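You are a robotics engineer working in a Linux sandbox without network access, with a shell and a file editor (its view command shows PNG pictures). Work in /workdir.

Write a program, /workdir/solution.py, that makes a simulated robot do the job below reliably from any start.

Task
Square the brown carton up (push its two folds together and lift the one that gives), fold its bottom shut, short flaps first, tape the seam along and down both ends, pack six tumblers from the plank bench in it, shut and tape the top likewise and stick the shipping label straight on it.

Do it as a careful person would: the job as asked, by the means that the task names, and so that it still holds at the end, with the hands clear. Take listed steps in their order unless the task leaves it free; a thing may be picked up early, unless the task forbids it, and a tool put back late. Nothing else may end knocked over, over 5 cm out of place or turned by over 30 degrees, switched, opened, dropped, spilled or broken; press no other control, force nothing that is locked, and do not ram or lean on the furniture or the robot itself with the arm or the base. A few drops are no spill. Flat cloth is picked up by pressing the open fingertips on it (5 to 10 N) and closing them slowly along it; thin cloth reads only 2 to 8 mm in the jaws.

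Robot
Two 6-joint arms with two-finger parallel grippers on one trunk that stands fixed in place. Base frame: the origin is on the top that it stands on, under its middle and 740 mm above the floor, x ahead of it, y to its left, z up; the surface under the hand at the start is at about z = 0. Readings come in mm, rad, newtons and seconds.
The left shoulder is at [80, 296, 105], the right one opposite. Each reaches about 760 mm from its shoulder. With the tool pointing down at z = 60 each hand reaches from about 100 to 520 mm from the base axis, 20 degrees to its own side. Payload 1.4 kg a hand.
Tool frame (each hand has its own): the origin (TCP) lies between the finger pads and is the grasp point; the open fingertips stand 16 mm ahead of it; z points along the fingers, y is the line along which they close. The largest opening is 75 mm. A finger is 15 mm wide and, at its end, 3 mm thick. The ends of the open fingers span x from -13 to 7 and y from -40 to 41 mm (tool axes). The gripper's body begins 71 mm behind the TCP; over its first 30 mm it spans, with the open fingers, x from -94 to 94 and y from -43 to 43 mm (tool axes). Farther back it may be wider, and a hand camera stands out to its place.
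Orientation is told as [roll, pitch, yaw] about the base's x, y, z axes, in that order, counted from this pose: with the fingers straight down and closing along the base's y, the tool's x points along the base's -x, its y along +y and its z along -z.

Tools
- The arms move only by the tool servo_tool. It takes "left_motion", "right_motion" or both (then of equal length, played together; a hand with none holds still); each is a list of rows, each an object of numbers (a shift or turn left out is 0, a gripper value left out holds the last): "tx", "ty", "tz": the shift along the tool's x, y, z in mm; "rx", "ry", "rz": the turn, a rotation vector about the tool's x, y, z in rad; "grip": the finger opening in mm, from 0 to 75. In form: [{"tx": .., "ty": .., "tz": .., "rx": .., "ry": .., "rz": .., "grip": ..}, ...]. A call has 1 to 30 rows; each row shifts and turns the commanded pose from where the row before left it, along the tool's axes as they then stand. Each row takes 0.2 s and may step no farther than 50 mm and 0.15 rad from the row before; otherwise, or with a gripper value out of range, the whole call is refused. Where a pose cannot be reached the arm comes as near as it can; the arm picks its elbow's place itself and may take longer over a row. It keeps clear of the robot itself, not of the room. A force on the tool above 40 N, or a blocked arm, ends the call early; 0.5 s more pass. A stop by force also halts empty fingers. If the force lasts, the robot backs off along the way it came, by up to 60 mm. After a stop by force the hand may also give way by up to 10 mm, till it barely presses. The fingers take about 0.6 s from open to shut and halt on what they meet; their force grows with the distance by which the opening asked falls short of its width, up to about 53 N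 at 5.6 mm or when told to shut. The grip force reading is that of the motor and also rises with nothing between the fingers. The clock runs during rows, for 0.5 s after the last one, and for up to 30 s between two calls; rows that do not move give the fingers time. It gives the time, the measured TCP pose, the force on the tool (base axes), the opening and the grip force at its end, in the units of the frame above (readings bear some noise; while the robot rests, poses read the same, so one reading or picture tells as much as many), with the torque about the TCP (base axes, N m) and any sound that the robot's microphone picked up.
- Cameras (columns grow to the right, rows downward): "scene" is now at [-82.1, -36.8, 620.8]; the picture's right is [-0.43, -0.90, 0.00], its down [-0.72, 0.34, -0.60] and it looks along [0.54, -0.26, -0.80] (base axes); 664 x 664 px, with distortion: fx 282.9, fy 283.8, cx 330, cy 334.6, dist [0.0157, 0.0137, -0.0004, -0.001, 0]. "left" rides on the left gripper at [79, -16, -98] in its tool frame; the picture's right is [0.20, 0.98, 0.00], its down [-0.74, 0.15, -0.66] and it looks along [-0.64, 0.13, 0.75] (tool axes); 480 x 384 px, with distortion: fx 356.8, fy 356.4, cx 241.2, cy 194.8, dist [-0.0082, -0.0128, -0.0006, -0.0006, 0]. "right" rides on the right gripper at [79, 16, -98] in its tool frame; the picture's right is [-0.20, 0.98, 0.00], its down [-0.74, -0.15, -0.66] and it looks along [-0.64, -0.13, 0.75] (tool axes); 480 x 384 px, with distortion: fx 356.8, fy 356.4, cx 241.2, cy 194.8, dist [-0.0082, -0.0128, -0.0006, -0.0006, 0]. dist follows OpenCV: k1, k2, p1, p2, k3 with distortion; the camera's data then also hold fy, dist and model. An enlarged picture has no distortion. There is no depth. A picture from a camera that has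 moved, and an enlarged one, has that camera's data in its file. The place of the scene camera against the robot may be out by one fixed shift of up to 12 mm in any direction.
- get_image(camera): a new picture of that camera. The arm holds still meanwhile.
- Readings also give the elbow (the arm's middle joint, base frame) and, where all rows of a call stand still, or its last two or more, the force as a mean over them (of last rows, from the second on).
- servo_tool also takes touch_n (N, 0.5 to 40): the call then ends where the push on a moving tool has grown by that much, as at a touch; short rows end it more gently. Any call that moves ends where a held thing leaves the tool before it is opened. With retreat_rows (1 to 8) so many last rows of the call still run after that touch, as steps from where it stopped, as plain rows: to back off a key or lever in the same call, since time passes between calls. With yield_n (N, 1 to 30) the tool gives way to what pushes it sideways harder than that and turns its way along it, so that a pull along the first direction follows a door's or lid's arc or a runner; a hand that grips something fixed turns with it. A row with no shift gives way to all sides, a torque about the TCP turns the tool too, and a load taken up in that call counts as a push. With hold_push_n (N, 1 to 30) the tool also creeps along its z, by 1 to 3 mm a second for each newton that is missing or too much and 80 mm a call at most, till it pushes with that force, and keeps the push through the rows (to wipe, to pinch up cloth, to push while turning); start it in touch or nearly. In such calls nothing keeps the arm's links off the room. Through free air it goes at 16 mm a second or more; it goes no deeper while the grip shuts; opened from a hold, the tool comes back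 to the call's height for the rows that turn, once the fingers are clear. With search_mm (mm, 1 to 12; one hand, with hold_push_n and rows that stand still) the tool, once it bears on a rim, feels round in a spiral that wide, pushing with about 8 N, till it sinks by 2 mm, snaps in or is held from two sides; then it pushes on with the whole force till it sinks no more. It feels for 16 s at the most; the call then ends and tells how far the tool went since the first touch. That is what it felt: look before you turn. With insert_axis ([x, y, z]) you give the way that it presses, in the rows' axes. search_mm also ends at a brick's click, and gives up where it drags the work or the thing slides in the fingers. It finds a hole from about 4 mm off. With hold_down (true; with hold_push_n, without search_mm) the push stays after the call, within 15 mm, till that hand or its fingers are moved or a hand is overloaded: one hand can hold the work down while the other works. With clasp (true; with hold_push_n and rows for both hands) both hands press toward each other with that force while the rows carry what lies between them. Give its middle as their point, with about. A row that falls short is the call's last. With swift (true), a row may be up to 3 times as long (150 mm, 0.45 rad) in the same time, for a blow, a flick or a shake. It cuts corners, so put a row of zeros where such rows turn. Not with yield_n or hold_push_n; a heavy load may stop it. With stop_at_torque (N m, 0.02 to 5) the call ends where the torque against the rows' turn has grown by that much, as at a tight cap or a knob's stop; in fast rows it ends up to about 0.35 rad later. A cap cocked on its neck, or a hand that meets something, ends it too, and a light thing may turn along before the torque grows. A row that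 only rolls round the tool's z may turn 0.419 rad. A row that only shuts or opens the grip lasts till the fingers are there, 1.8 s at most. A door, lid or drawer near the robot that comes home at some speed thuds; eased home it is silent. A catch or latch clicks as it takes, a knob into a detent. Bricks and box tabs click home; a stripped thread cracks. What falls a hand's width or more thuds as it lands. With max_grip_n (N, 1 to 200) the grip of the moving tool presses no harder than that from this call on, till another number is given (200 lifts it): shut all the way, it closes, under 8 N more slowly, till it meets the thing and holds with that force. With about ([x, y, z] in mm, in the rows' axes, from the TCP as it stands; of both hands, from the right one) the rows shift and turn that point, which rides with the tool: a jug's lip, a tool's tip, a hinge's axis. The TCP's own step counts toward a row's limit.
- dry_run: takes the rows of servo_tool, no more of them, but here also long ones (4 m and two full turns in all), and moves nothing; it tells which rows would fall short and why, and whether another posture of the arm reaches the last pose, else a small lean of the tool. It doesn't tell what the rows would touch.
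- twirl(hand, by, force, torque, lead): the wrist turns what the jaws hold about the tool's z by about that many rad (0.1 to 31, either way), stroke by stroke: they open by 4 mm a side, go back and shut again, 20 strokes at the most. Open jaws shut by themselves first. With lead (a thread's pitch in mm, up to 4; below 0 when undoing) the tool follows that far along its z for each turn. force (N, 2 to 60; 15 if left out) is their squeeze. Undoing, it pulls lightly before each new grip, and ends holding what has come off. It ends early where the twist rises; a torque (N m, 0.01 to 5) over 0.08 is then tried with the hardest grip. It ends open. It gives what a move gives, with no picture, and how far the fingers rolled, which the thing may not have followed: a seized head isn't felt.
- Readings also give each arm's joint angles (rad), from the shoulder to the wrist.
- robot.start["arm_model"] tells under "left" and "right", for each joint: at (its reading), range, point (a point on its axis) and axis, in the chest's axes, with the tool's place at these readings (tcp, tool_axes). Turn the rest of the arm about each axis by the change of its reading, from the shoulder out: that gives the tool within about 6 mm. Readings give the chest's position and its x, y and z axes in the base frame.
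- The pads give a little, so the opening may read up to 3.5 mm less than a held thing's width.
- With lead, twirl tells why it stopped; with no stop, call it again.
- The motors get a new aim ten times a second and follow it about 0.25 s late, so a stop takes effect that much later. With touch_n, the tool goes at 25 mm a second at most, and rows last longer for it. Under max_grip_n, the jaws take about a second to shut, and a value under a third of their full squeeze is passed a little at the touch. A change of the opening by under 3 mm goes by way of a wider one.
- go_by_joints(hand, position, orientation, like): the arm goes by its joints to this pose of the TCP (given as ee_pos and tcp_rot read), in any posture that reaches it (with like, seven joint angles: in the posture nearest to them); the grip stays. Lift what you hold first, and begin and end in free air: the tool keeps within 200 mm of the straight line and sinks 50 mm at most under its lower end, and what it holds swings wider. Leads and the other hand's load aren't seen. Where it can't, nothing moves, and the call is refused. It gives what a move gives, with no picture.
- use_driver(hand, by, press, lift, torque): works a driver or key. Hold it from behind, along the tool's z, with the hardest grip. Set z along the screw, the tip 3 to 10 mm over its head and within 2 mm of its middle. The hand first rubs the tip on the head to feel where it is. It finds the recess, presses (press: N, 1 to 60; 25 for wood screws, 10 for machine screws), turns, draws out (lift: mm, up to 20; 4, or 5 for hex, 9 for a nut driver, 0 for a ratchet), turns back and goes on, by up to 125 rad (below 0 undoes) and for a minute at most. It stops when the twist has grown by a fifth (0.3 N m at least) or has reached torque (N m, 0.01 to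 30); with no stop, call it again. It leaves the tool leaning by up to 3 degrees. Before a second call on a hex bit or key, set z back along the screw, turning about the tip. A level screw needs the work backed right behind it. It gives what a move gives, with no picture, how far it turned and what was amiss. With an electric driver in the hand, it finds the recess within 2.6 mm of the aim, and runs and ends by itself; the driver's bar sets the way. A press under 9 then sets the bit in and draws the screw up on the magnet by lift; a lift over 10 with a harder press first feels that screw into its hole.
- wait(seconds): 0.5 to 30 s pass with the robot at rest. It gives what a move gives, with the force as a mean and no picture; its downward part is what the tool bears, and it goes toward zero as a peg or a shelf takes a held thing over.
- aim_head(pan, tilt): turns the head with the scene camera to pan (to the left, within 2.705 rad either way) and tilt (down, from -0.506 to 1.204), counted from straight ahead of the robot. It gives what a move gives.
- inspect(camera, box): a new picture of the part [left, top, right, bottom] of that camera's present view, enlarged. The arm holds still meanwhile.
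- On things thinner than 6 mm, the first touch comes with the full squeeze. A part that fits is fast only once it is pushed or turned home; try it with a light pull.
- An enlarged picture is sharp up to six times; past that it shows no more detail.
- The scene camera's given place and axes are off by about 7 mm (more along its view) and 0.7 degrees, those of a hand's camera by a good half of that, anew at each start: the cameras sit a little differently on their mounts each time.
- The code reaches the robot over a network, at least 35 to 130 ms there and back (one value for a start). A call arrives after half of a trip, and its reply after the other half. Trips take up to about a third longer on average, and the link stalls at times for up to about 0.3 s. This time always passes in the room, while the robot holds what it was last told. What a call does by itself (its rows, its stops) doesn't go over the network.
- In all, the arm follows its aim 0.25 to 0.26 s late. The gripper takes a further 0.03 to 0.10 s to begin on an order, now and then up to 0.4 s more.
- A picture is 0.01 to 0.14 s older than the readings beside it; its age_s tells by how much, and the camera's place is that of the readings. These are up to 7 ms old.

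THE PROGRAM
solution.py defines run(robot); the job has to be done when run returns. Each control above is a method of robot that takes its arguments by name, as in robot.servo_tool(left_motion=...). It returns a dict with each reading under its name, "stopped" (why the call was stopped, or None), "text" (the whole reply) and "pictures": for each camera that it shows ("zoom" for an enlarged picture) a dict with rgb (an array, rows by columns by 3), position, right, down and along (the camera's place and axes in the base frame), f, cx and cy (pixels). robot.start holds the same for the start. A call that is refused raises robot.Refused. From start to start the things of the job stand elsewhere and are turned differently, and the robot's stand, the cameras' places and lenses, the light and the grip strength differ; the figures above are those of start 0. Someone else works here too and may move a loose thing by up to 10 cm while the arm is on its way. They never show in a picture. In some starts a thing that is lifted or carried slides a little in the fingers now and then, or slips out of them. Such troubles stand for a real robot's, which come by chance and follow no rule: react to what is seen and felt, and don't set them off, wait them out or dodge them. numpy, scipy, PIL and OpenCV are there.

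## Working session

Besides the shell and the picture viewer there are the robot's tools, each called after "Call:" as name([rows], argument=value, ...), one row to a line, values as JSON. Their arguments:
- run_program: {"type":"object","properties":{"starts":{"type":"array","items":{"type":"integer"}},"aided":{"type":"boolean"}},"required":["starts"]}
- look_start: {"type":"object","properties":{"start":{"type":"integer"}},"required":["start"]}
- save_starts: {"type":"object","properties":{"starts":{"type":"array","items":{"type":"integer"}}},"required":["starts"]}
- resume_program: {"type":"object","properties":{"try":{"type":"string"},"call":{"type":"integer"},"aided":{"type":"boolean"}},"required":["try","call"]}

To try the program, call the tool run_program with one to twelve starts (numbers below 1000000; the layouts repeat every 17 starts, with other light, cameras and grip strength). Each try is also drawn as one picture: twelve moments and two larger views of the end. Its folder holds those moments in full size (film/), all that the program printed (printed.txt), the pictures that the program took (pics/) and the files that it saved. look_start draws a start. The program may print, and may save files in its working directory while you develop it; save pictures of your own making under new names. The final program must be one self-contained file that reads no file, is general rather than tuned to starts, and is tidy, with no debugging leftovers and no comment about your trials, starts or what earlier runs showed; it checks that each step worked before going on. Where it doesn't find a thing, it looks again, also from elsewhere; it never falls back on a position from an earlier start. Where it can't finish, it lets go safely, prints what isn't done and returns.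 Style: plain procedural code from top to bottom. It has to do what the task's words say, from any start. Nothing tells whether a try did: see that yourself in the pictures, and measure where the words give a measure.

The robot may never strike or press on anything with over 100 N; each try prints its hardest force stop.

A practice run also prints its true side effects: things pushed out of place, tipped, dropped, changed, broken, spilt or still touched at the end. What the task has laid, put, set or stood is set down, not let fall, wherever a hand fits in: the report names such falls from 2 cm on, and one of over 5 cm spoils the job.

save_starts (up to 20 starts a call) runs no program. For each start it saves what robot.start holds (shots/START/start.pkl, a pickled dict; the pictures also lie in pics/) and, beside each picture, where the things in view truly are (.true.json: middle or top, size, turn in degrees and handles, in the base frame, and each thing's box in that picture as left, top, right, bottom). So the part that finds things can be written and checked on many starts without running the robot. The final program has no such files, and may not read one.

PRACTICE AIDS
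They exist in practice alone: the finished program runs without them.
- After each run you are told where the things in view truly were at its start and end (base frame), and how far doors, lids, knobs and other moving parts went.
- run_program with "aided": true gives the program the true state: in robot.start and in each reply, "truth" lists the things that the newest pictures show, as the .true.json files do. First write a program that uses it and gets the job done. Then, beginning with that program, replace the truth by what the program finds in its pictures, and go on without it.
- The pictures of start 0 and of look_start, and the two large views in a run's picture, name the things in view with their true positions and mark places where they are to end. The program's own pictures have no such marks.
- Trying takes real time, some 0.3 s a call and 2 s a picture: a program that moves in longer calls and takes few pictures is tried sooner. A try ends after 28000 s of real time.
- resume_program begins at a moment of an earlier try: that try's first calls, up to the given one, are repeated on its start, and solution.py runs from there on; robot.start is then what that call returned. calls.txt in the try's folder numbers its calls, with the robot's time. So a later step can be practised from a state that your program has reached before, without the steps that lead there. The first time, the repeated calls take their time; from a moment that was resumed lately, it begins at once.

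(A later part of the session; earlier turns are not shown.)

```bash
cd /workdir; cat src/k_tape.py
```

```text
# ---------------------------------------------------------------- taping

PALM, PALM_PUSH = vec(7, 0, 0), 15.0
GUN_GRIP = pose((25, 0, -2), np.diag([1.0, -1, -1]) @ ry(0.17))
GUN_OUTLINE = np.vstack([ring_of(radius, centre + z * Z, count) for z in (-26, 26)
                         for centre, radius, count in ((ROLL, ROLL_RADIUS, 10), (ROLLER, 12, 4), (vec(219, -9, 0), 3, 1))]
                        + [(u, 0, z) for u in (-64, 0) for z in (-16, 16)])
GUN_PARTS = ('gun', 'handle')


def gun_grasp_room(gun):
    grasp = gun @ GUN_GRIP
    return roomiest('right', [[grasp, raised('right', grasp, 100)]], 62, GUN_PARTS)[0]


def confirm_gun():
    """Finds the gun's handle in the right hand's camera, close to where it was."""
    gun = STATE['gun']
    seen, _ = fit_gun(view := look('right'), gun)
    values, inside = sample(view, apply(seen, level_grid(-50, 45, -5, 5, 4, 14)), tones(view))
    red = np.mean(values[inside][:, 2] > 0.55) if inside.any() else 0
    offset = apply(inverse(gun) @ seen, GUN_GRIP[:3, 3]) - GUN_GRIP[:3, 3]
    print('confirm gun', round(red, 2), offset.round(1), np.degrees(apart(seen, gun)[1]).round(1))  # DEV
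    if red < 0.6 or np.linalg.norm(offset) > 14 or apart(seen, gun)[1] > 0.1:
        raise Trouble('the tape gun has been moved')
    return shifted(gun, gun[:3, :3] @ offset)


def drag_gun(goal):
    """Slides the gun, pressing on its roll, as far toward the goal as the arm reaches."""
    gun = STATE['gun']
    for share in (1, 0.97, 0.94, 0.9, 0.8, 0.6):
        frames = frames_along([gun, between(gun, goal, share)], 30)
        near = unit(apply(inverse(gun), (60, -300, 0)) * [1, 1, 0] - ROLL)
        margin, way = drag_poses(frames, [ROLL + 26 * Z + off * near for off in (0, 15, 28, 36)], 36, GUN_PARTS)
        print('drag gun', share, margin)  # DEV
        if margin > 3:
            drag(way, 36, 8, 3.6, lambda: None)
            note_gun(frames[-1])
            return see_gun()
    raise Trouble('the tape gun is out of reach')


def draw_gun_near():
    """Slides the gun toward the robot till the hand can grip it from above."""
    grid, free = STATE['wood']
    for _ in range(3):
        gun = STATE['gun']
        if gun_grasp_room(gun) > 5:
            return
        boxes = [box for name, box in STATE['solids'].items() if name not in GUN_PARTS] + WORK_ZONE
        goals = (shifted(gun, shift) @ place(0, 0, turn) for turn in (0, -15, 15) for shift in patch(-480, 60, -150, 480, 30))
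        goals = sorted((T for T in goals if 250 < base_distance('right', T[:3, 3]) < 410), key=lambda T: np.dot(apart(T, gun), (1, 150)))
        goal = next((T for T in goals if free.ravel()[np.linalg.norm(grid - apply(T, 60 * X), axis=2).argmin()] > 60
                     and sweep_room(frames_along([gun, T], 60), GUN_OUTLINE, boxes) > 20 and gun_grasp_room(T) > 15), None)
        if goal is None:
            break
        print('gun goal', goal[:2, 3], np.degrees(yaw_of(goal)))  # DEV
        drag_gun(goal)
    raise Trouble('the tape gun cannot be brought within reach')


def note_gun_grip(grip):
    STATE['gun grip'] = grip
    STATE['held']['right'] = apply(inverse(grip), GUN_OUTLINE)
    STATE['load']['right'] = (3.6, apply(inverse(grip), (105, 10, 0)))


def take_gun():
    see_gun()
    draw_gun_near()
    travel({'right': 62}, right=raised('right', STATE['gun'] @ GUN_GRIP, 80))
    gun = confirm_gun()
    grasp = gun @ GUN_GRIP
    move(step=15, right=shifted(grasp, 30 * Z))
    steer('right', grasp, within=2.5)
    if not 17 < set_grip('right', 0, max_grip_n=200) < 27:
        set_grip('right', 62)
        raise Trouble('the fingers have missed the tape gun')
    held = inverse(gun) @ where('right')
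    STATE['holding']['right'] = ('gun', gun, None)
    note_gun_grip(pose((held[0, 3], 0, held[2, 3]), np.diag([1.0, -1, -1]) @ ry(np.arcsin(held[0, 2]))))
    for part in GUN_PARTS:
        del STATE['solids'][part]
    move(step=15, right=[shifted(grasp, 30 * Z), raised('right', grasp, 100)])


def put_gun_down():
    gun = STATE['holding']['right'][1]
    spot = gun @ STATE['gun grip']
    travel(right=raised('right', spot, 100))
    move(step=15, right=shifted(spot, 25 * Z))
    lead = steer('right', shifted(spot, 10 * Z), within=3)
    move(step=5, right=shifted(spot, lead - 4 * Z))
    STATE['load']['right'] = (0, None)
    move(step=5, right=shifted(spot, lead))
    let_go('right', 62)
    note_gun(gun)
    move(step=20, right=[shifted(spot, 30 * Z), raised('right', spot, 80)])


def true_up_gun():
    """Sees by the span of tape above the roller whether the gun has swung sideways in the fingers, and allows for it."""
    grip = STATE['gun grip']
    gun, sideways = where('right') @ inverse(grip), np.arange(-70, 70.1, 0.5)
    points = apply(gun, np.array([[(u, -44, z) for z in sideways] for u in range(200, 230, 6)]))
    shares = np.convolve(tape_shares(look_at(points), points).mean(0) - 0.5, np.ones(96) / 96, 'same')
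    offset = sideways[shares > shares.max() - 0.01].mean()
    print('gun sideways', offset, shares.max().round(2))  # DEV
    if shares.max() < 0.2:
        raise Trouble('the tape gun is not in the hand as it should be')
    note_gun_grip(pose(grip[:3, 3], ry(offset / 190) @ grip[:3, :3]))


def gun_pose(carton, along, z, slope):
    """The gun with its roller that far along the seam toward the robot, its handle raised by slope (degrees)."""
    c, s = np.cos(np.radians(slope)), np.sin(np.radians(slope))
    return carton @ fingers_at((-along, 0, z), np.array([[c, s, 0], [0, 0, -1], [-s, c, 0]]), ROLLER) @ STATE['gun grip']


def palm_spot(top, spots, opening):
    """The roomiest of these (x, y, lean, yaw) for laying the left hand's fingers on the carton, straight edges down."""
    ways = ([STATE['carton'] @ on_wall(vec(x, y, top + 4), rz(yaw) @ -Y, 0 * Z, lean)] for x, y, lean, yaw in spots)
    margin, way = roomiest('left', ways, opening, ['carton'], extra=lambda T: pushing_room('left', T, -PALM_PUSH * Z, opening))
    print('palm', margin)  # DEV
    return way[0]


def tape_seam(shut, depth):
    """The left hand holds the flaps shut; the gun rolls up the far end, along the seam and down the near end, that deep
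    on both. Tells whether it laid one unbroken strip and cut it off."""
    top, forward, sideways = shut['height'] + 47.5, STATE['carton'][:3, 0], STATE['carton'][:3, 1]
    offset = np.zeros(3)

    def roller():
        return apply(inverse(STATE['gun grip']), ROLLER)

    def roll(*stations):
        """Each station: along, height over the top, slope, and the pushes toward the robot and down."""
        carton = STATE['carton'] @ pose(offset)
        move(step=7, turn=0.06, right=[pushing('right', gun_pose(carton, along, top + z, slope), -onward * forward - down * Z, roller())
                                       for along, z, slope, onward, down in stations])
        reached = tip_in(STATE['carton'], 'right', roller())
        offset[1] = np.clip(offset[1] - 0.6 * reached[1], -15, 15)
        print('   roll', stations[-1], (reached - top * Z).round(), gap('right'), STATE['reading'].get('heard') or '')  # DEV
        return str(STATE['reading'].get('heard'))

    def press(T, down, z=0, back=0):
        return pushing('left', shifted(T, z * Z + back * sideways), -down * Z, PALM if T is across else TIP)

    across = palm_spot(top, [(-30, -31, 0.1 if top > 130 else 0.17, yaw) for yaw in (0, -0.15, 0.15)], 50)
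    travel({'left': 50}, left=shifted(across, 75 * Z))
    confirm_carton()
    move(step=10, left=[press(across, 1, z=45), press(across, 1, z=22, back=12), press(across, 1, z=10, back=14),
                        press(across, 4, back=14), press(across, 10, back=14)])
    lean_on('left', 2 * forward - PALM_PUSH * Z, PALM)
    carton, support = fit_carton(carton_view(STATE['carton'], shut, 20), shut, STATE['carton'], 16, 0.08)
    DEV_CARTON(carton, support)  # DEV
    if support < 0.45:
        raise Trouble('the flaps do not lie shut under the hand')
    note_carton(carton, shut)
    beside = palm_spot(top, [(10, 55, lean, yaw) for yaw in (-0.5, -0.7, -0.3) for lean in (0.5, 0.65)], 10)
    travel(right=gun_pose(carton, -130, top + 40, 88))
    true_up_gun()
    for push in (5.5, 7.5, None):
        if push is None:
            roll((-130, 40, 88, 0, 0))
            raise Trouble('the tape does not take on the far end')
        roll((-130, -depth, 88, 0, 0))
        heard = roll((-116, -depth, 88, 0, 0), (-116, -depth, 88, 1.5, -0.5), (-116, -depth, 88, 3, -1), (-116, -depth, 88, push, -1))
        heard += roll((-116, -25, 88, push, -0.5))
        middle = roll((-116, -4, 88, push, -0.5))
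        if 'rip' in heard + middle:
            break
        roll((-130, -4, 88, 0, 0))
    middle += roll((-116, -4, 88, 1.5, 0))
    offset[0] = np.clip(tip_in(carton, 'right', roller())[0] - 115, -10, 10)
    middle += roll((-116, 8, 88, 1.5, -1), (-108, 17, 88, 0.5, -1), (-92, 17, 88, 0, 0))
    middle += roll((-92, 12, 88, 0.5, 3), (-88, 12, 88, 0.5, 5.5))
    middle += roll((-48, 12, 88, 0.5, 5.5))
    snap()  # DEV
    offset[0] = 0
    move(step=12, left=[press(across, 2, back=14), press(across, 0, z=20)])
    move(step=12, grips={'left': 10}, left=[press(beside, 0, z=25), press(beside, 4), press(beside, 10)])
    lean_on('left', -PALM_PUSH * Z)
    for station in ((-10, 12, 70, 1, 5), (35, 12, 55, 1, 5), (70, 12, 42, 1, 5), (95, 12, 35, 1, 5)):
        middle += roll(station)
    middle += roll((102, 12, 30, 1, 4.5), (112, 12, 30, 1, 1), (126, 8, 30, 0, 0), (126, -11, 30, 0, 0))
    lean_on('left', -2 * forward - PALM_PUSH * Z)
    middle += roll((116, -11, 30, -3, 0), (116, -12, 30, -6, 0.5), (116, -25, 30, -6, 0.7))
    roll((116, -depth, 30, -6, 0.7))
    snap()  # DEV
    cut = any('snap' in roll((116, -depth, slope, -4, 0)) for slope in (42, 52, 62))
    roll((135, -depth, 50, 0, 0), (145, 30, 55, 0, 0))
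    move(step=15, left=[press(beside, 2), press(beside, 0, z=60)])
    return cut and 'rip' in middle and 'snap' not in middle


def tape_shows():
    """Whether the last picture of the carton shows tape all along the seam and down the near end."""
    top = STATE['shape']['height'] + 48
    lines = ([(x, y, top) for x in range(-96, 97, 6) for y in (-12, 12)], [(-104, y, top - z) for z in range(6, 33, 4) for y in (-12, 12)])
    shares = [tape_shares(STATE['carton view'], apply(STATE['carton'], [line])).mean() for line in lines]
    print('tape shows', shares)  # DEV
    return shares[0] > 0.9 and shares[1] > 0.7
```

```bash
cd /workdir; cat src/b_move.py; cat src/b_room.py
```

```text
# ---------------------------------------------------------------- moving

STATE = {}
STIFFNESS = vec(80, 80, 80, 10.5, 10.5, 10.5)


class Trouble(Exception):
    """A step of the job could not be done."""


def begin(robot):
    STATE.update(robot=robot, reading=robot.start, scene_fix=np.eye(4),
                 sag=np.zeros(6), load={h: (0, None) for h in SIDE},
                 offset={h: np.zeros(6) for h in SIDE}, shift={h: np.zeros(3) for h in SIDE},
                 mount={h: np.eye(4) for h in SIDE}, solids={}, astray=set(), tumblers={}, holding={}, packed=[], held={h: np.zeros((0, 3)) for h in SIDE})
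    STATE['command'] = {h: read_pose(h) for h in SIDE}


def read_joints(hand, reading=None):
    return np.delete((reading or STATE['reading'])[hand + '_joint angles'], 2)


def read_pose(hand, reading=None):
    reading = reading or STATE['reading']
    R = Rotation.from_euler('xyz', reading[hand + '_tcp_rot']).as_matrix() @ TOOL_DOWN
    return pose(reading[hand + '_ee_pos'], R)


def joint_error(hand, q):
    return STATE['offset'][hand] + STATE['sag'] * gravity_load(hand, q)


def to_true(hand, T):
    """Where the tool truly is when it reads T."""
    q = ik(hand, T)[0]
    return true_pose(hand, q + joint_error(hand, q))


def true_pose(hand, q):
    return shifted(fk(hand, q), STATE['shift'][hand])


def true_joints(hand, T):
    return ik(hand, shifted(T, -STATE['shift'][hand]))[0]


def motor_joints(hand, T):
    q = true_joints(hand, T)
    return q - joint_error(hand, q - joint_error(hand, q)) + load_lead(hand, q)


def load_lead(hand, q):
    """How far the motors' aims must lead for the joints to bear what the hand carries."""
    weight, centre = STATE['load'][hand]
    return 1e-3 * weight * jacobian(hand, q, centre)[2] / STIFFNESS if weight else np.zeros(6)


def where(hand):
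    return to_true(hand, read_pose(hand))


def aim(hand):
    told = ik(hand, STATE['command'][hand])[0]
    q = told + joint_error(hand, told)
    for _ in range(3):
        read = told - load_lead(hand, q)
        q = read + joint_error(hand, read)
    return true_pose(hand, q)


def jacobian(hand, q, point):
    """How a point of the tool shifts (mm) and how the tool turns for each joint."""
    T = fk(hand, q)
    others = [fk(hand, q + 1e-4 * step) for step in np.eye(6)]
    return np.array([np.r_[apply(U, point) - apply(T, point), turn_vector(U[:3, :3] @ T[:3, :3].T)]
                     for U in others]).T / 1e-4


def pushing(hand, T, push, point=TIP):
    """The pose to ask for so that the soft arm, held at T, pushes with that force (N) at a point of the tool."""
    q, offset = true_joints(hand, T), STATE['offset'][hand]
    q = q + 1e-3 * jacobian(hand, q, point)[:3].T @ np.asarray(push, float) / STIFFNESS
    allowed = np.clip(q, Q_LOW + np.maximum(offset, 0) + 0.01, Q_HIGH + np.minimum(offset, 0) - 0.01)
    return true_pose(hand, allowed if np.abs(allowed - q).max() < 0.1 else q)


def tip_in(frame, hand, point=TIP):
    return apply(inverse(frame) @ where(hand), point)


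def gap(hand):
    return STATE['reading'][hand + '_finger_gap']


def reach_margin(hand, T):
    q, margin = ik(hand, shifted(T, -STATE['shift'][hand]))
    q = q - STATE['offset'][hand]
    return min(margin, (q - Q_LOW).min(), (Q_HIGH - q).min())


def apart(A, B):
    """Distance (mm) and angle (rad) between two poses."""
    cosine = (np.trace(A[:3, :3].T @ B[:3, :3]) - 1) / 2
    return np.linalg.norm(A[:3, 3] - B[:3, 3]), np.arccos(np.clip(cosine, -1, 1))


def between(A, B, share):
    turn = turn_vector(A[:3, :3].T @ B[:3, :3])
    return pose(A[:3, 3] + share * (B[:3, 3] - A[:3, 3]), A[:3, :3] @ turn_matrix(share * turn))


def play(paths, grips=None, **options):
    """Runs the hands through equally long lists of true poses, a row each. Tells whether it ended at a touch."""
    count = len(next(iter(paths.values())))
    for first in range(0, count, 30):
        motions = {}
        for hand, path in paths.items():
            rows = []
            for T in path[first:first + 30]:
                goal = fk(hand, motor_joints(hand, T))
                step = inverse(STATE['command'][hand]) @ goal
                row = dict(zip(('tx', 'ty', 'tz', 'rx', 'ry', 'rz'),
                               map(float, [*step[:3, 3], *turn_vector(step[:3, :3])])))
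                if grips and hand in grips:
                    row['grip'] = float(grips[hand])
                rows.append(row)
                STATE['command'][hand] = goal
            motions[hand + '_motion'] = rows
        reading = STATE['reading'] = STATE['robot'].servo_tool(**motions, **options)
        if 'out of reach' in reading['text'] or reading['stopped']:
            print('   STOP', [l[:150] for l in reading['text'].split('\n') if ('stopped' in l and 'as was asked' not in l) or 'out of reach' in l])  # DEV
            STATE['astray'] |= set(paths)
        if reading['stopped']:
            for hand in paths:
                STATE['command'][hand] = read_pose(hand)
            if 'touch_n' in options:
                return True
            raise Trouble('a move ended early: %s' % reading['stopped'])
    return False


def realign(hand):
    """After a move that ended early, gives the arm its aim anew as a whole pose. Needs free air."""
    if hand in STATE['astray']:
        T = STATE['command'][hand]
        angles = Rotation.from_matrix(T[:3, :3] @ TOOL_DOWN).as_euler('xyz')
        try:
            STATE['reading'] = STATE['robot'].go_by_joints(
                hand=hand, position=T[:3, 3].tolist(), orientation=angles.tolist(),
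                like=np.insert(ik(hand, T)[0], 2, 0).tolist())
            STATE['astray'].discard(hand)
        except STATE['robot'].Refused as refusal:
            print('the %s arm keeps its aim: %s' % (hand, refusal))


def move(step=30.0, turn=0.11, grips=None, options=None, **goals):
    """Straight lines through true poses; lists for two hands are passed point by point together."""
    goals = {h: g if isinstance(g, list) else [g] for h, g in goals.items()}
    last = {h: aim(h) for h in goals}
    paths = {h: [] for h in goals}
    for k in range(max(map(len, goals.values()))):
        ends = {h: g[min(k, len(g) - 1)] for h, g in goals.items()}
        spans = np.array([apart(last[h], ends[h]) for h in goals])
        count = max(1, int(np.ceil((spans / [step, turn]).max() - 1e-6)))
        for h in goals:
            paths[h] += [between(last[h], ends[h], (i + 1) / count) for i in range(count)]
        last = ends
    for h, path in paths.items():
        if min(reach_margin(h, T) for T in path) < 0:
            raise Trouble('the %s hand cannot reach along its way' % h)
    return play(paths, grips, **(options or {}))


def steer(hand, T, push=(0, 0, 0), lead=(0, 0, 0), within=5.0, rounds=2, axes=(1, 1, 1), step=10.0):
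    """Brings the fingertips to a pose against what resists, aiming beyond it by what they fall short along the axes.
    Gives that lead, to be kept for the next stretch."""
    for _ in range(rounds):
        move(step=step, **{hand: shifted(pushing(hand, T, push), lead)})
        short = (apply(T, TIP) - apply(where(hand), TIP)) * axes
        if np.linalg.norm(short) < within:
            break
        lead = np.clip(lead + short, -25, 25)
    return lead


def feel_down(hand, T, point=TIP):
    """Sets a point of the hand lightly on what it is meant to touch at T, and gives the height there."""
    move(step=5, **{hand: [shifted(T, 10 * Z), pushing(hand, shifted(T, -6 * Z), -3.5 * Z, point)]})
    return apply(where(hand), point)[2]


def pause(seconds):
    STATE['reading'] = STATE['robot'].wait(seconds=seconds)


def bear_down(hand, T, push):
    """Presses on what lies under the fingertips at T."""
    steer(hand, T, -push * Z, rounds=3, within=3, axes=(1, 1, 0))


def lean_on(hand, push, point=TIP):
    """Pushes from where the hand stands, as hard as told or as far as a joint may lag before the arm counts as blocked."""
    T = where(hand)
    lag = np.abs(1e-3 * jacobian(hand, true_joints(hand, T), point)[:3].T @ push / STIFFNESS).max()
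    move(step=10, **{hand: pushing(hand, T, push * min(1, 0.305 / lag), point)})


def joint_path(hand, waypoints, step=42.0):
    path = []
    for qa, qb in zip(waypoints, waypoints[1:]):
        probes = [true_pose(hand, qa + (qb - qa) * k / 8) for k in range(9)]
        spans = np.array([apart(A, B) for A, B in zip(probes, probes[1:])])
        count = max(1, int(np.ceil(8 * (spans / [step, step / 320]).max())))
        path += [true_pose(hand, qa + (qb - qa) * (k + 1) / count) for k in range(count)]
    return path


def swing(grips=None, **goals):
    """Moves by the joints to true joint angles."""
    paths = {h: joint_path(h, [true_joints(h, aim(h)), np.asarray(q, float)]) for h, q in goals.items()}
    count = max(map(len, paths.values()))
    return play({h: p + p[-1:] * (count - len(p)) for h, p in paths.items()}, grips)


def set_grip(hand, opening, **options):
    play({hand: [aim(hand)]}, {hand: opening}, **options)
    return gap(hand)


# ---------------------------------------------------------------- room to move

def hand_points(hand, opening):
    """Points on the outline of a gripper and its camera, in the tool's frame."""
    points = []
    for s in (1, -1):
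        for x, z, thick in ((7, 16, 2), (-4, 16, 2), (7, -15, 7), (-35, -15, 7), (7, -40, 18), (-62, -42, 18),
                            (-92, -58, 27), (-45, -58, 27), (7, -58, 27)):
            points += [(x, s * opening / 2, z), (x, s * min(opening / 2 + thick, 56), z)]
        points += [(x, s * 43, z) for x in (-92, -45, 5) for z in (-70, -95)]
    points += [(-CRANK + 30 * np.cos(a), 30 * np.sin(a), z) for a in np.arange(8) * np.pi / 4 for z in (-120, -155, -190)]
    side = -16 * SIDE[hand]
    points += [vec(90, side, -116) + 18 * s * axis for s in (1, -1) for axis in np.eye(3)]
    return np.array(points + [(x, side / 2, -123) for x in (10, 35, 60)], float)


def line_distance(points, a, b):
    share = np.clip((points - a) @ (b - a) / ((b - a) @ (b - a)), 0, 1)
    return np.linalg.norm(points - a - share[:, None] * (b - a), axis=1).min()


def postures(hand, T, outline):
    """Points of a hand and its arm, as they truly stand and as the robot reckons them, with the thickness around each."""
    q = true_joints(hand, T)
    clouds = []
    for angles, shift in ((q, STATE['shift'][hand]), (q - joint_error(hand, q), 0)):
        tool, joints = arm_chain(hand, angles)
        arm = joints[:-1, None] + np.linspace(0, 1, 6)[:, None] * np.diff(joints, axis=0)[:, None]
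        clouds.append(np.vstack([arm.reshape(-1, 3), apply(tool, outline)]) + shift)
    return clouds, np.r_[np.full(24, 36), np.zeros(len(outline))]


def body_room(hand, clouds):
    margin, foot = np.inf, vec(60, 300 * SIDE[hand], 0)
    for cloud, shift in zip(clouds, (STATE['shift'][hand], 0)):
        arm, points = cloud[:24], cloud[24:]
        margin = min(margin, line_distance(points - shift, foot, foot + 110 * Z) - 80,
                     line_distance(points, arm[0], arm[5]) - 62, line_distance(points, 0 * Z, 600 * Z) - 32,
                     line_distance(points, 0 * Z, 30 * Z) - 55, line_distance(arm, 0 * Z, 600 * Z) - 62)
    return margin


def bench_room(cloud, outline):
    return min(cloud[24:][outline[:, 2] < -30, 2].min() - 5, cloud[12:24, 2].min() - 45)


def room(hand, T, outline):
    """The least of a pose's margins, in mm: to the bench, to the robot's own body and (scaled) to the joints' limits."""
    margin = 100 * reach_margin(hand, T)
    if margin < 0:
        return margin
    clouds = postures(hand, T, outline)[0]
    return min(margin, body_room(hand, clouds), bench_room(clouds[0], outline))


def pushing_room(hand, T, push, opening=0):
    """The margin to the robot's own body and to the joints' limits of the aim for a push."""
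    T = pushing(hand, T, push)
    return min(100 * reach_margin(hand, T) + 15, body_room(hand, postures(hand, T, hand_points(hand, opening))[0][1:] * 2))


def raised(hand, T, height):
    """The pose that much higher, leaning away from the arm's base as little as the wrist allows."""
    across = unit(np.cross(T[:3, 3] - [60, 300 * SIDE[hand], 0], Z))
    poses = [pose(T[:3, 3] + height * Z, turn_matrix(tilt * across) @ T[:3, :3]) for tilt in np.arange(0, 0.8, 0.04)]
    return max(poses, key=lambda U: min(0.08, reach_margin(hand, U)))


def solid(frame, *spans):
    """A box, given by its spans along the frame's axes."""
    return inverse(frame @ pose(np.mean(spans, 1))), np.ptp(spans, axis=1) / 2


def solid_distance(points, box):
    over = np.abs(apply(box[0], points)) - box[1]
    return np.linalg.norm(np.maximum(over, 0), axis=-1) + np.minimum(over.max(-1), 0)


def arm_at(hand, T=None, opening=None):
    """The points of an arm, for the other one to keep clear of."""
    return postures(hand, aim(hand) if T is None else T, hand_points(hand, gap(hand) if opening is None else opening))


def clearance(hand, T, outline, ignore=(), other=None, floor=-np.inf):
    """Like room, and also to the things on the bench, to the other arm, and of the lowest point to a floor."""
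    margin = 100 * reach_margin(hand, T)
    if margin < 0:
        return margin - 30
    clouds, thick = postures(hand, T, outline)
    margin = min(margin + 15, body_room(hand, clouds), bench_room(clouds[0], outline))
    load = apply(T, STATE['held'][hand])
    points, around = np.vstack([clouds[0], load]), np.r_[thick, np.zeros(len(load))]
    margin = min(margin, points[:, 2].min() - floor)
    for name, box in STATE['solids'].items():
        if name not in ignore:
            margin = min(margin, (solid_distance(points, box) - around).min())
    if other is not None:
        for own, size, theirs in ((points, around, other[0][0]), (clouds[1], thick, other[0][1])):
            margin = min(margin, (cdist(own, theirs) - size[:, None] - other[1]).min() - 10)
    return margin


def joint_ways(first, last):
    """Lists of joint angles to pass: straight, then more and more raised, then by ever wider detours."""
    yield [first, last]
    lift = vec(0, 1, 1, 1, 1, 0)
    for up, over in sorted(itertools.product((0, 0.3, 0.6, 1), repeat=2), key=sum)[1:]:
        yield [first] + [q + share * lift * (PARKED - q) for q, share in ((first, up), (last, over)) if share] + [last]
    chance = np.random.default_rng(0)
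    for spread in np.linspace(0.15, 0.7, 300):
        vias = first + np.outer((0.3, 0.7), last - first) + spread * (chance.normal(size=6) + chance.normal(size=(2, 6)) / 2)
        yield [first, *np.clip(vias, Q_LOW + 0.25, Q_HIGH - 0.25), last]


def plan_way(hand, goal, opening, other):
    """The first of these ways that keeps 25 mm from everything, or as much as its ends allow."""
    outline = hand_points(hand, opening)
    ends = [(T[:3, 3], clearance(hand, T, outline, other=other, floor=0)) for T in (aim(hand), goal)]
    best = (-np.inf, None)
    for way in joint_ways(true_joints(hand, aim(hand)), true_joints(hand, goal)):
        spare = np.inf
        for q in np.vstack([np.linspace(a, b, 2 + int(np.abs(b - a).max() / 0.07))[1:] for a, b in zip(way, way[1:])]):
            T = true_pose(hand, q)
            needed = min(25, *(margin - 4 + 0.15 * np.linalg.norm(T[:3, 3] - end) for end, margin in ends))
            spare = min(spare, clearance(hand, T, outline, other=other, floor=0) - needed)
            if spare < best[0]:
                break
        best = max(best, (spare, way), key=lambda option: option[0])
        if spare >= 0:
            break
    if best[0] < 0 or min(m for _, m in ends) < 8: print('   tight way', hand, round(best[0]), [round(m) for _, m in ends])  # DEV
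    if best[0] < -18:
        raise Trouble('no free way for the %s arm' % hand)
    return joint_path(hand, best[1])


def travel(grips=None, **goals):
    """Takes one hand or both through free air to poses that may lie far off."""
    paths = {}
    for hand, goal in goals.items():
        if reach_margin(hand, goal) < 0:
            raise Trouble('the %s hand cannot reach its goal' % hand)
        opening = max((grips or {}).get(hand, 0), gap(hand))
        paths[hand] = plan_way(hand, goal, opening, None if OTHER[hand] in goals else arm_at(OTHER[hand]))
    count = max(map(len, paths.values()))
    paths = {h: p + p[-1:] * (count - len(p)) for h, p in paths.items()}
    if len(paths) == 2 and min(clearance('left', A, hand_points('left', 75), STATE['solids'], arm_at('right', B, 75))
                               for A, B in list(zip(paths['left'], paths['right']))[2:-2] or [goals.values()]) < 0:
        for hand, goal in goals.items():
            travel(grips, **{hand: goal})
    else:
        play(paths, grips)
    for hand in goals:
        realign(hand)


def park(*hands):
    goals = {h: true_pose(h, PARKED) for h in hands if np.abs(true_joints(h, aim(h)) - PARKED).max() > 0.05}
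    if goals:
        travel(**goals)


def roomiest(hand, ways, opening=0, ignore=(), other=None, extra=lambda T: np.inf, ample=25):
    """Of several lists of poses, the first with ample clearance or else the clearest, and its margin."""
    outline = hand_points(hand, opening)
    best = (-np.inf, None)
    for way in ways:
        margin = ample
        for T in way:
            margin = min(margin, clearance(hand, T, outline, ignore, other), extra(T))
            if margin <= best[0]:
                break
        else:
            best = (margin, way)
            if margin >= ample:
                break
    return best
```

```bash
cd /workdir; cat src/a_kin.py; cat runs/078_start0/calls.txt | tail -45; cat dev.py
```

```text
import itertools

import numpy as np
import cv2
from scipy.ndimage import gaussian_filter1d, map_coordinates
from scipy.optimize import least_squares
from scipy.spatial.distance import cdist
from scipy.spatial.transform import Rotation

# ---------------------------------------------------------------- geometry

SIDE = {'left': 1, 'right': -1}
OTHER = {'left': 'right', 'right': 'left'}
TOOL_DOWN = np.diag([-1.0, 1.0, -1.0])
Q_LOW = np.array([-2.583, -1.536, 0.035, -1.536, 0.035, -2.059])
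Q_HIGH = np.array([3.019, 2.059, 3.054, 1.536, 3.107, 2.059])
UPPER_ARM, FOREARM, FOREARM_BEND, WRIST, HAND, CRANK = 264.0, 252.2, 0.2402, 74.0, 166.3, 44.0
X, Y, Z = np.eye(3)
TIP = np.array([3.0, 0.0, 16.0])


def vec(*values):
    return np.array(values, float)


def unit(v):
    return np.asarray(v, float) / np.linalg.norm(v)


def wrap(angle):
    return (angle + np.pi) % (2 * np.pi) - np.pi


def rx(a):
    c, s = np.cos(a), np.sin(a)
    return np.array([[1, 0, 0], [0, c, -s], [0, s, c]])


def ry(a):
    c, s = np.cos(a), np.sin(a)
    return np.array([[c, 0, s], [0, 1, 0], [-s, 0, c]])


def rz(a):
    c, s = np.cos(a), np.sin(a)
    return np.array([[c, -s, 0], [s, c, 0], [0, 0, 1]])


def turn_matrix(rotvec):
    return cv2.Rodrigues(np.asarray(rotvec, float))[0]


def turn_vector(R):
    return Rotation.from_matrix(R).as_rotvec()


def pose(position=(0, 0, 0), R=None):
    T = np.eye(4)
    T[:3, 3] = position
    if R is not None:
        T[:3, :3] = R
    return T


def place(x, y, degrees):
    return pose((x, y, 0), rz(np.radians(degrees)))


def yaw_of(T):
    return np.arctan2(T[1, 0], T[0, 0])


def inverse(T):
    return pose(-T[:3, :3].T @ T[:3, 3], T[:3, :3].T)


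def apply(T, points):
    return np.asarray(points, float) @ T[:3, :3].T + T[:3, 3]


def shifted(T, by):
    return pose(T[:3, 3] + by, T[:3, :3])


def tool_axes(along, closing):
    """Tool orientation from the fingers' direction and their closing line."""
    z = unit(along)
    y = unit(closing - np.dot(closing, z) * z)
    return np.column_stack([np.cross(y, z), y, z])


def leaning(azimuth, tilt):
    """Fingers that point down and, by tilt, toward the azimuth; their closing line stays level."""
    return rz(azimuth) @ ry(-tilt) @ TOOL_DOWN


def fingers_at(tip, R, point=TIP):
    return pose(np.asarray(tip, float) - R @ point, R)


def on_wall(spot, inward, twist, lean):
    """Both fingertips on an upright wall, their line twisted from level and the hand leaning over it."""
    closing = turn_matrix(twist) @ np.cross(Z, inward)
    return fingers_at(spot, tool_axes(np.cos(lean) * inward + np.sin(lean) * np.cross(closing, inward), closing))


def arm_chain(hand, q):
    """Tool pose and the shoulder, elbow, two wrist points and the wrist motor's end for joint angles q."""
    s = -SIDE[hand]
    swing = rz(s * q[0])
    shoulder = vec(60, 300 * SIDE[hand], 105.1) + 20 * swing[:, 0]
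    elbow = shoulder + UPPER_ARM * swing @ ry(q[1])[:, 2]
    knuckle = elbow + FOREARM * swing @ ry(q[1] + q[2] - FOREARM_BEND)[:, 2]
    B = swing @ ry(q[1] + q[2] + q[3])
    wrist = knuckle + WRIST * B[:, 2]
    R = B @ rx(s * (q[4] - np.pi / 2)) @ rz(s * q[5])
    return pose(wrist + R @ [CRANK, 0, HAND], R), np.array([shoulder, elbow, knuckle, wrist, wrist - 72 * B[:, 0]])


def fk(hand, q):
    return arm_chain(hand, q)[0]


def ik(hand, T):
    """Joint angles for a tool pose, and their least distance from a limit (below 0: out of reach)."""
    s = -SIDE[hand]
    w = T[:3, 3] - T[:3, :3] @ [CRANK, 0, HAND] - [60, 300 * SIDE[hand], 105.1]
    swing = np.arctan2(w[1], w[0])
    M = rz(-swing) @ T[:3, :3]
    side, pitch = -np.arcsin(np.clip(M[1, 2], -1, 1)), np.arctan2(M[0, 2], M[2, 2])
    N = (ry(pitch) @ rx(side)).T @ M
    u, v = np.hypot(w[0], w[1]) - 20 - WRIST * np.sin(pitch), w[2] - WRIST * np.cos(pitch)
    c = (u * u + v * v - UPPER_ARM ** 2 - FOREARM ** 2) / (2 * UPPER_ARM * FOREARM)
    bend = np.arccos(np.clip(c, -1, 1))
    q2 = np.arctan2(u, v) - np.arctan2(FOREARM * np.sin(bend), UPPER_ARM + FOREARM * np.cos(bend))
    q3 = bend + FOREARM_BEND
    q = vec(s * swing, q2, q3, wrap(pitch - q2 - q3), np.pi / 2 + s * side, s * np.arctan2(N[1, 0], N[0, 0]))
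    return q, min((q - Q_LOW).min(), (Q_HIGH - q).min(), 4 * (1 - c))


def gravity_load(hand, q):
    """Rough torque (N m) that the arm's own weight puts on each joint."""
    T, (shoulder, elbow, knuckle, wrist, _) = arm_chain(hand, q)
    places = np.array([(shoulder + elbow) / 2, (elbow + knuckle) / 2, (knuckle + wrist) / 2, wrist,
                       wrist + T[:3, :3] @ [5, 0, 80]])
    weights = 9.81e-3 * vec(1.2, 1.0, 0.45, 0.4, 0.7)
    swing = rz(-SIDE[hand] * q[0])
    load = np.zeros(6)
    for joint, first, point in ((1, 0, shoulder), (2, 1, elbow), (3, 2, knuckle)):
        load[joint] = weights[first:] @ ((places[first:] - point) @ swing[:, 0])
    return load
47 65.1 s servo_tool
48 65.2 s get_image
49 69.9 s servo_tool
50 73.5 s servo_tool
51 78.1 s servo_tool
52 79.1 s servo_tool
53 81.8 s servo_tool
54 83.0 s servo_tool
55 86.0 s servo_tool
56 87.4 s servo_tool
57 91.4 s servo_tool
58 92.2 s servo_tool
59 93.0 s go_by_joints
60 97.4 s servo_tool
61 98.2 s servo_tool
62 99.0 s go_by_joints
63 103.8 s servo_tool
64 104.6 s servo_tool
65 105.4 s go_by_joints
66 110.5 s servo_tool
67 110.6 s inspect
68 112.0 s servo_tool
69 112.8 s go_by_joints
70 113.9 s servo_tool
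71 118.5 s servo_tool
72 119.6 s servo_tool
73 122.8 s servo_tool
74 123.6 s servo_tool
75 124.4 s go_by_joints
76 128.0 s servo_tool
77 128.8 s servo_tool
78 129.6 s go_by_joints
79 133.5 s servo_tool
80 134.3 s servo_tool
81 135.2 s go_by_joints
82 139.8 s servo_tool
83 140.6 s servo_tool
84 141.4 s go_by_joints
85 146.4 s servo_tool
86 147.2 s servo_tool
87 148.0 s go_by_joints
88 153.4 s servo_tool
89 153.5 s inspect
90 154.7 s servo_tool
91 155.5 s go_by_joints
# ---- development harness (never part of the final program)
import pickle, time, json, os, traceback, builtins, glob
np.set_printoptions(precision=2, suppress=True, linewidth=220)
DEV = {'calls': 0, 't0': time.time(), 'troubles': 0}
SHAPES = {n: globals()[n] for n in 'FLAT TUBE STANDING HALF_FOLDED BOTTOM_FOLDED BOTTOM_TAPED ON_END UPRIGHT TOP_CREASED TOP_FOLDED TOP_TAPED'.split()}
rad = np.radians
def print(*a, **k):
    with open('log.txt', 'a') as f: builtins.print('[%d]' % DEV['calls'], *a, file=f)
    if a and isinstance(a[0], str) and a[0].startswith(('While', 'Not done', 'The ')): builtins.print('[%d]' % DEV['calls'], *a)
class Counted:
    def __init__(s, robot): s._r = robot; s.start = robot.start; s.Refused = robot.Refused
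    def __getattr__(s, name):
        f = getattr(s._r, name)
        def g(**kw):
            DEV['calls'] += 1
            r = f(**kw)
            if name == 'servo_tool':
                with open('log.pkl', 'ab') as o: pickle.dump((DEV['calls'], dict(STATE['command']), {k: v for k, v in r.items() if k != 'pictures'}), o)
                if r.get('heard') and 'rip' not in str(r['heard']): print('   HEARD', r['heard'])
            return r
        return g
def DEV_VIEW(name, view):
    os.makedirs('views', exist_ok=True)
    pickle.dump({k: v for k, v in view.items() if k != 'rgb'} | {'name': name, 'truth': STATE.get('truth'), 'hands': {h: where(h) for h in SIDE}, 'gaps': {h: gap(h) for h in SIDE}, 'carton': STATE.get('carton')}, open('views/%03d.pkl' % DEV['calls'], 'wb'))
    view['call'] = DEV['calls']
    cv2.imwrite('views/%03d.png' % DEV['calls'], view['rgb'][..., ::-1], [cv2.IMWRITE_PNG_COMPRESSION, 1])
def shape_name(shape): return next((n for n, s in SHAPES.items() if s is shape), None)
def mark(name):
    st = {k: v for k, v in STATE.items() if k not in ('robot', 'shape', 'truth')}
    for k in ('overview', 'carton view'):
        if st.get(k): st[k] = {a: b for a, b in st[k].items() if a not in ('tones', 'card')}
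    st['reading'] = {k: v for k, v in st['reading'].items() if k != 'pictures'}
    st['shape name'] = shape_name(STATE.get('shape'))
    pickle.dump((st, DEV['calls']), open('mark_%s.pkl' % name, 'wb'))
    print('MARK', name, 'clock', STATE['reading']['clock'], 'real', round(time.time() - DEV['t0']), 'cpu', round(time.process_time()))
def restore(run, name):
    st, DEV['calls'] = pickle.load(open('/workdir/runs/%s/mark_%s.pkl' % (run, name), 'rb'))
    STATE.update(st)
    if st.get('shape name'): STATE['shape'] = SHAPES[st['shape name']]
def truth(*keys):
    return [t for t in (STATE.get('truth') or []) if any(k in t['name'] for k in keys)]
def angles():
    short = lambda n: ''.join({'back': 'K', 'bottom': 'b', 'top': 't', 'flap': '', 'wall': ''}.get(w, w[0].upper()) for w in n.split()[2:]) or 'C'
    if STATE.get('truth'): print('      ', ' '.join(sorted('%s=%s' % (short(t['name']), round(t['now']) if 'now' in t else (t.get('centre') or t.get('top'), t.get('yaw'), t.get('tilt'))) for t in truth('brown carton'))).replace('.0,', ',').replace(', ', ','))
def DEV_CARTON(frame, supports):
    print('   carton', frame[:2, 3].round(), round(np.degrees(yaw_of(frame)), 1), np.round(supports, 2)); angles()
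class Halt(Exception): pass
def DEV_TROUBLE(step, tried):
    DEV['troubles'] += 1; DEV['grave'] = DEV.get('grave', 0) + ('not where' not in str(__import__('sys').exc_info()[1]))
    print(''.join(traceback.format_exc().split('\n    ')[0:0]), [f.name for f in traceback.extract_tb(__import__('sys').exc_info()[2])][1:])
    mark('trouble%d' % DEV['troubles']); look('scene')
    if 'carton' in STATE: snap()
    if DEV['grave'] >= DEV.get('halt', 99) or DEV['troubles'] > 8: raise Halt()
def snap(points=None):
    if DEV.get('snaps', True):
        v = look_at(corners(STATE['carton'], (-130, 130), (-110, 110), (0, 230)) if points is None else points); angles(); return v
def from_mark(robot, marks):
    """restores the mark that matches the moment resumed; gives its name"""
    def miss(m):
        r = pickle.load(open('/workdir/runs/%s/mark_%s.pkl' % m, 'rb'))[0]['reading']
        return abs(r['clock'] - robot.start['clock']) / 300 + sum(np.abs(np.subtract(r[h + '_joint angles'], robot.start[h + '_joint angles'])).sum() for h in SIDE)
    m = min(marks, key=miss); restore(*m); builtins.print('resumed', m, DEV['calls']); print('resumed', m)
    return m[1]
def job(first=None, last=None):
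    names = [s.__name__ for s, _ in STEPS]
    for step, words in STEPS[names.index(first) + 1 if first else 0:names.index(last) + 1 if last else None]:
        if not see_through(step, words):
            builtins.print('FAILED at', step.__name__); withdraw(); return False
        mark(step.__name__)
    return True
def run(robot):
    begin(Counted(robot))
    try:
        experiment(robot)
    except Halt:
        builtins.print('halted')
    except Exception:
        print(traceback.format_exc()); builtins.print(traceback.format_exc()[-500:])
    mark('end'); builtins.print('calls', DEV['calls'], 'clock', round(STATE['reading']['clock']), 'real', round(time.time() - DEV['t0']))
def replay_state(run, call):
    """the arms' state after a call of an earlier run"""
    with open('/workdir/runs/%s/log.pkl' % run, 'rb') as f:
        while True:
            try: n, cmd, r = pickle.load(f)
            except EOFError: break
            if n > call: break
            STATE['command'] = cmd; STATE['reading'] = r
    DEV['calls'] = call; STATE['astray'] = set()
def felt(h, point=TIP):
    q = ik(h, read_pose(h))[0]; tau = (ik(h, STATE['command'][h])[0] - q) * STIFFNESS
    w = 1 / np.array([1, 1, 1, .15, .15, .15])
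    return np.linalg.lstsq((jacobian(h, q, point)[:3] * 1e-3).T * w[:, None], tau * w, rcond=None)[0]
say = builtins.print
```

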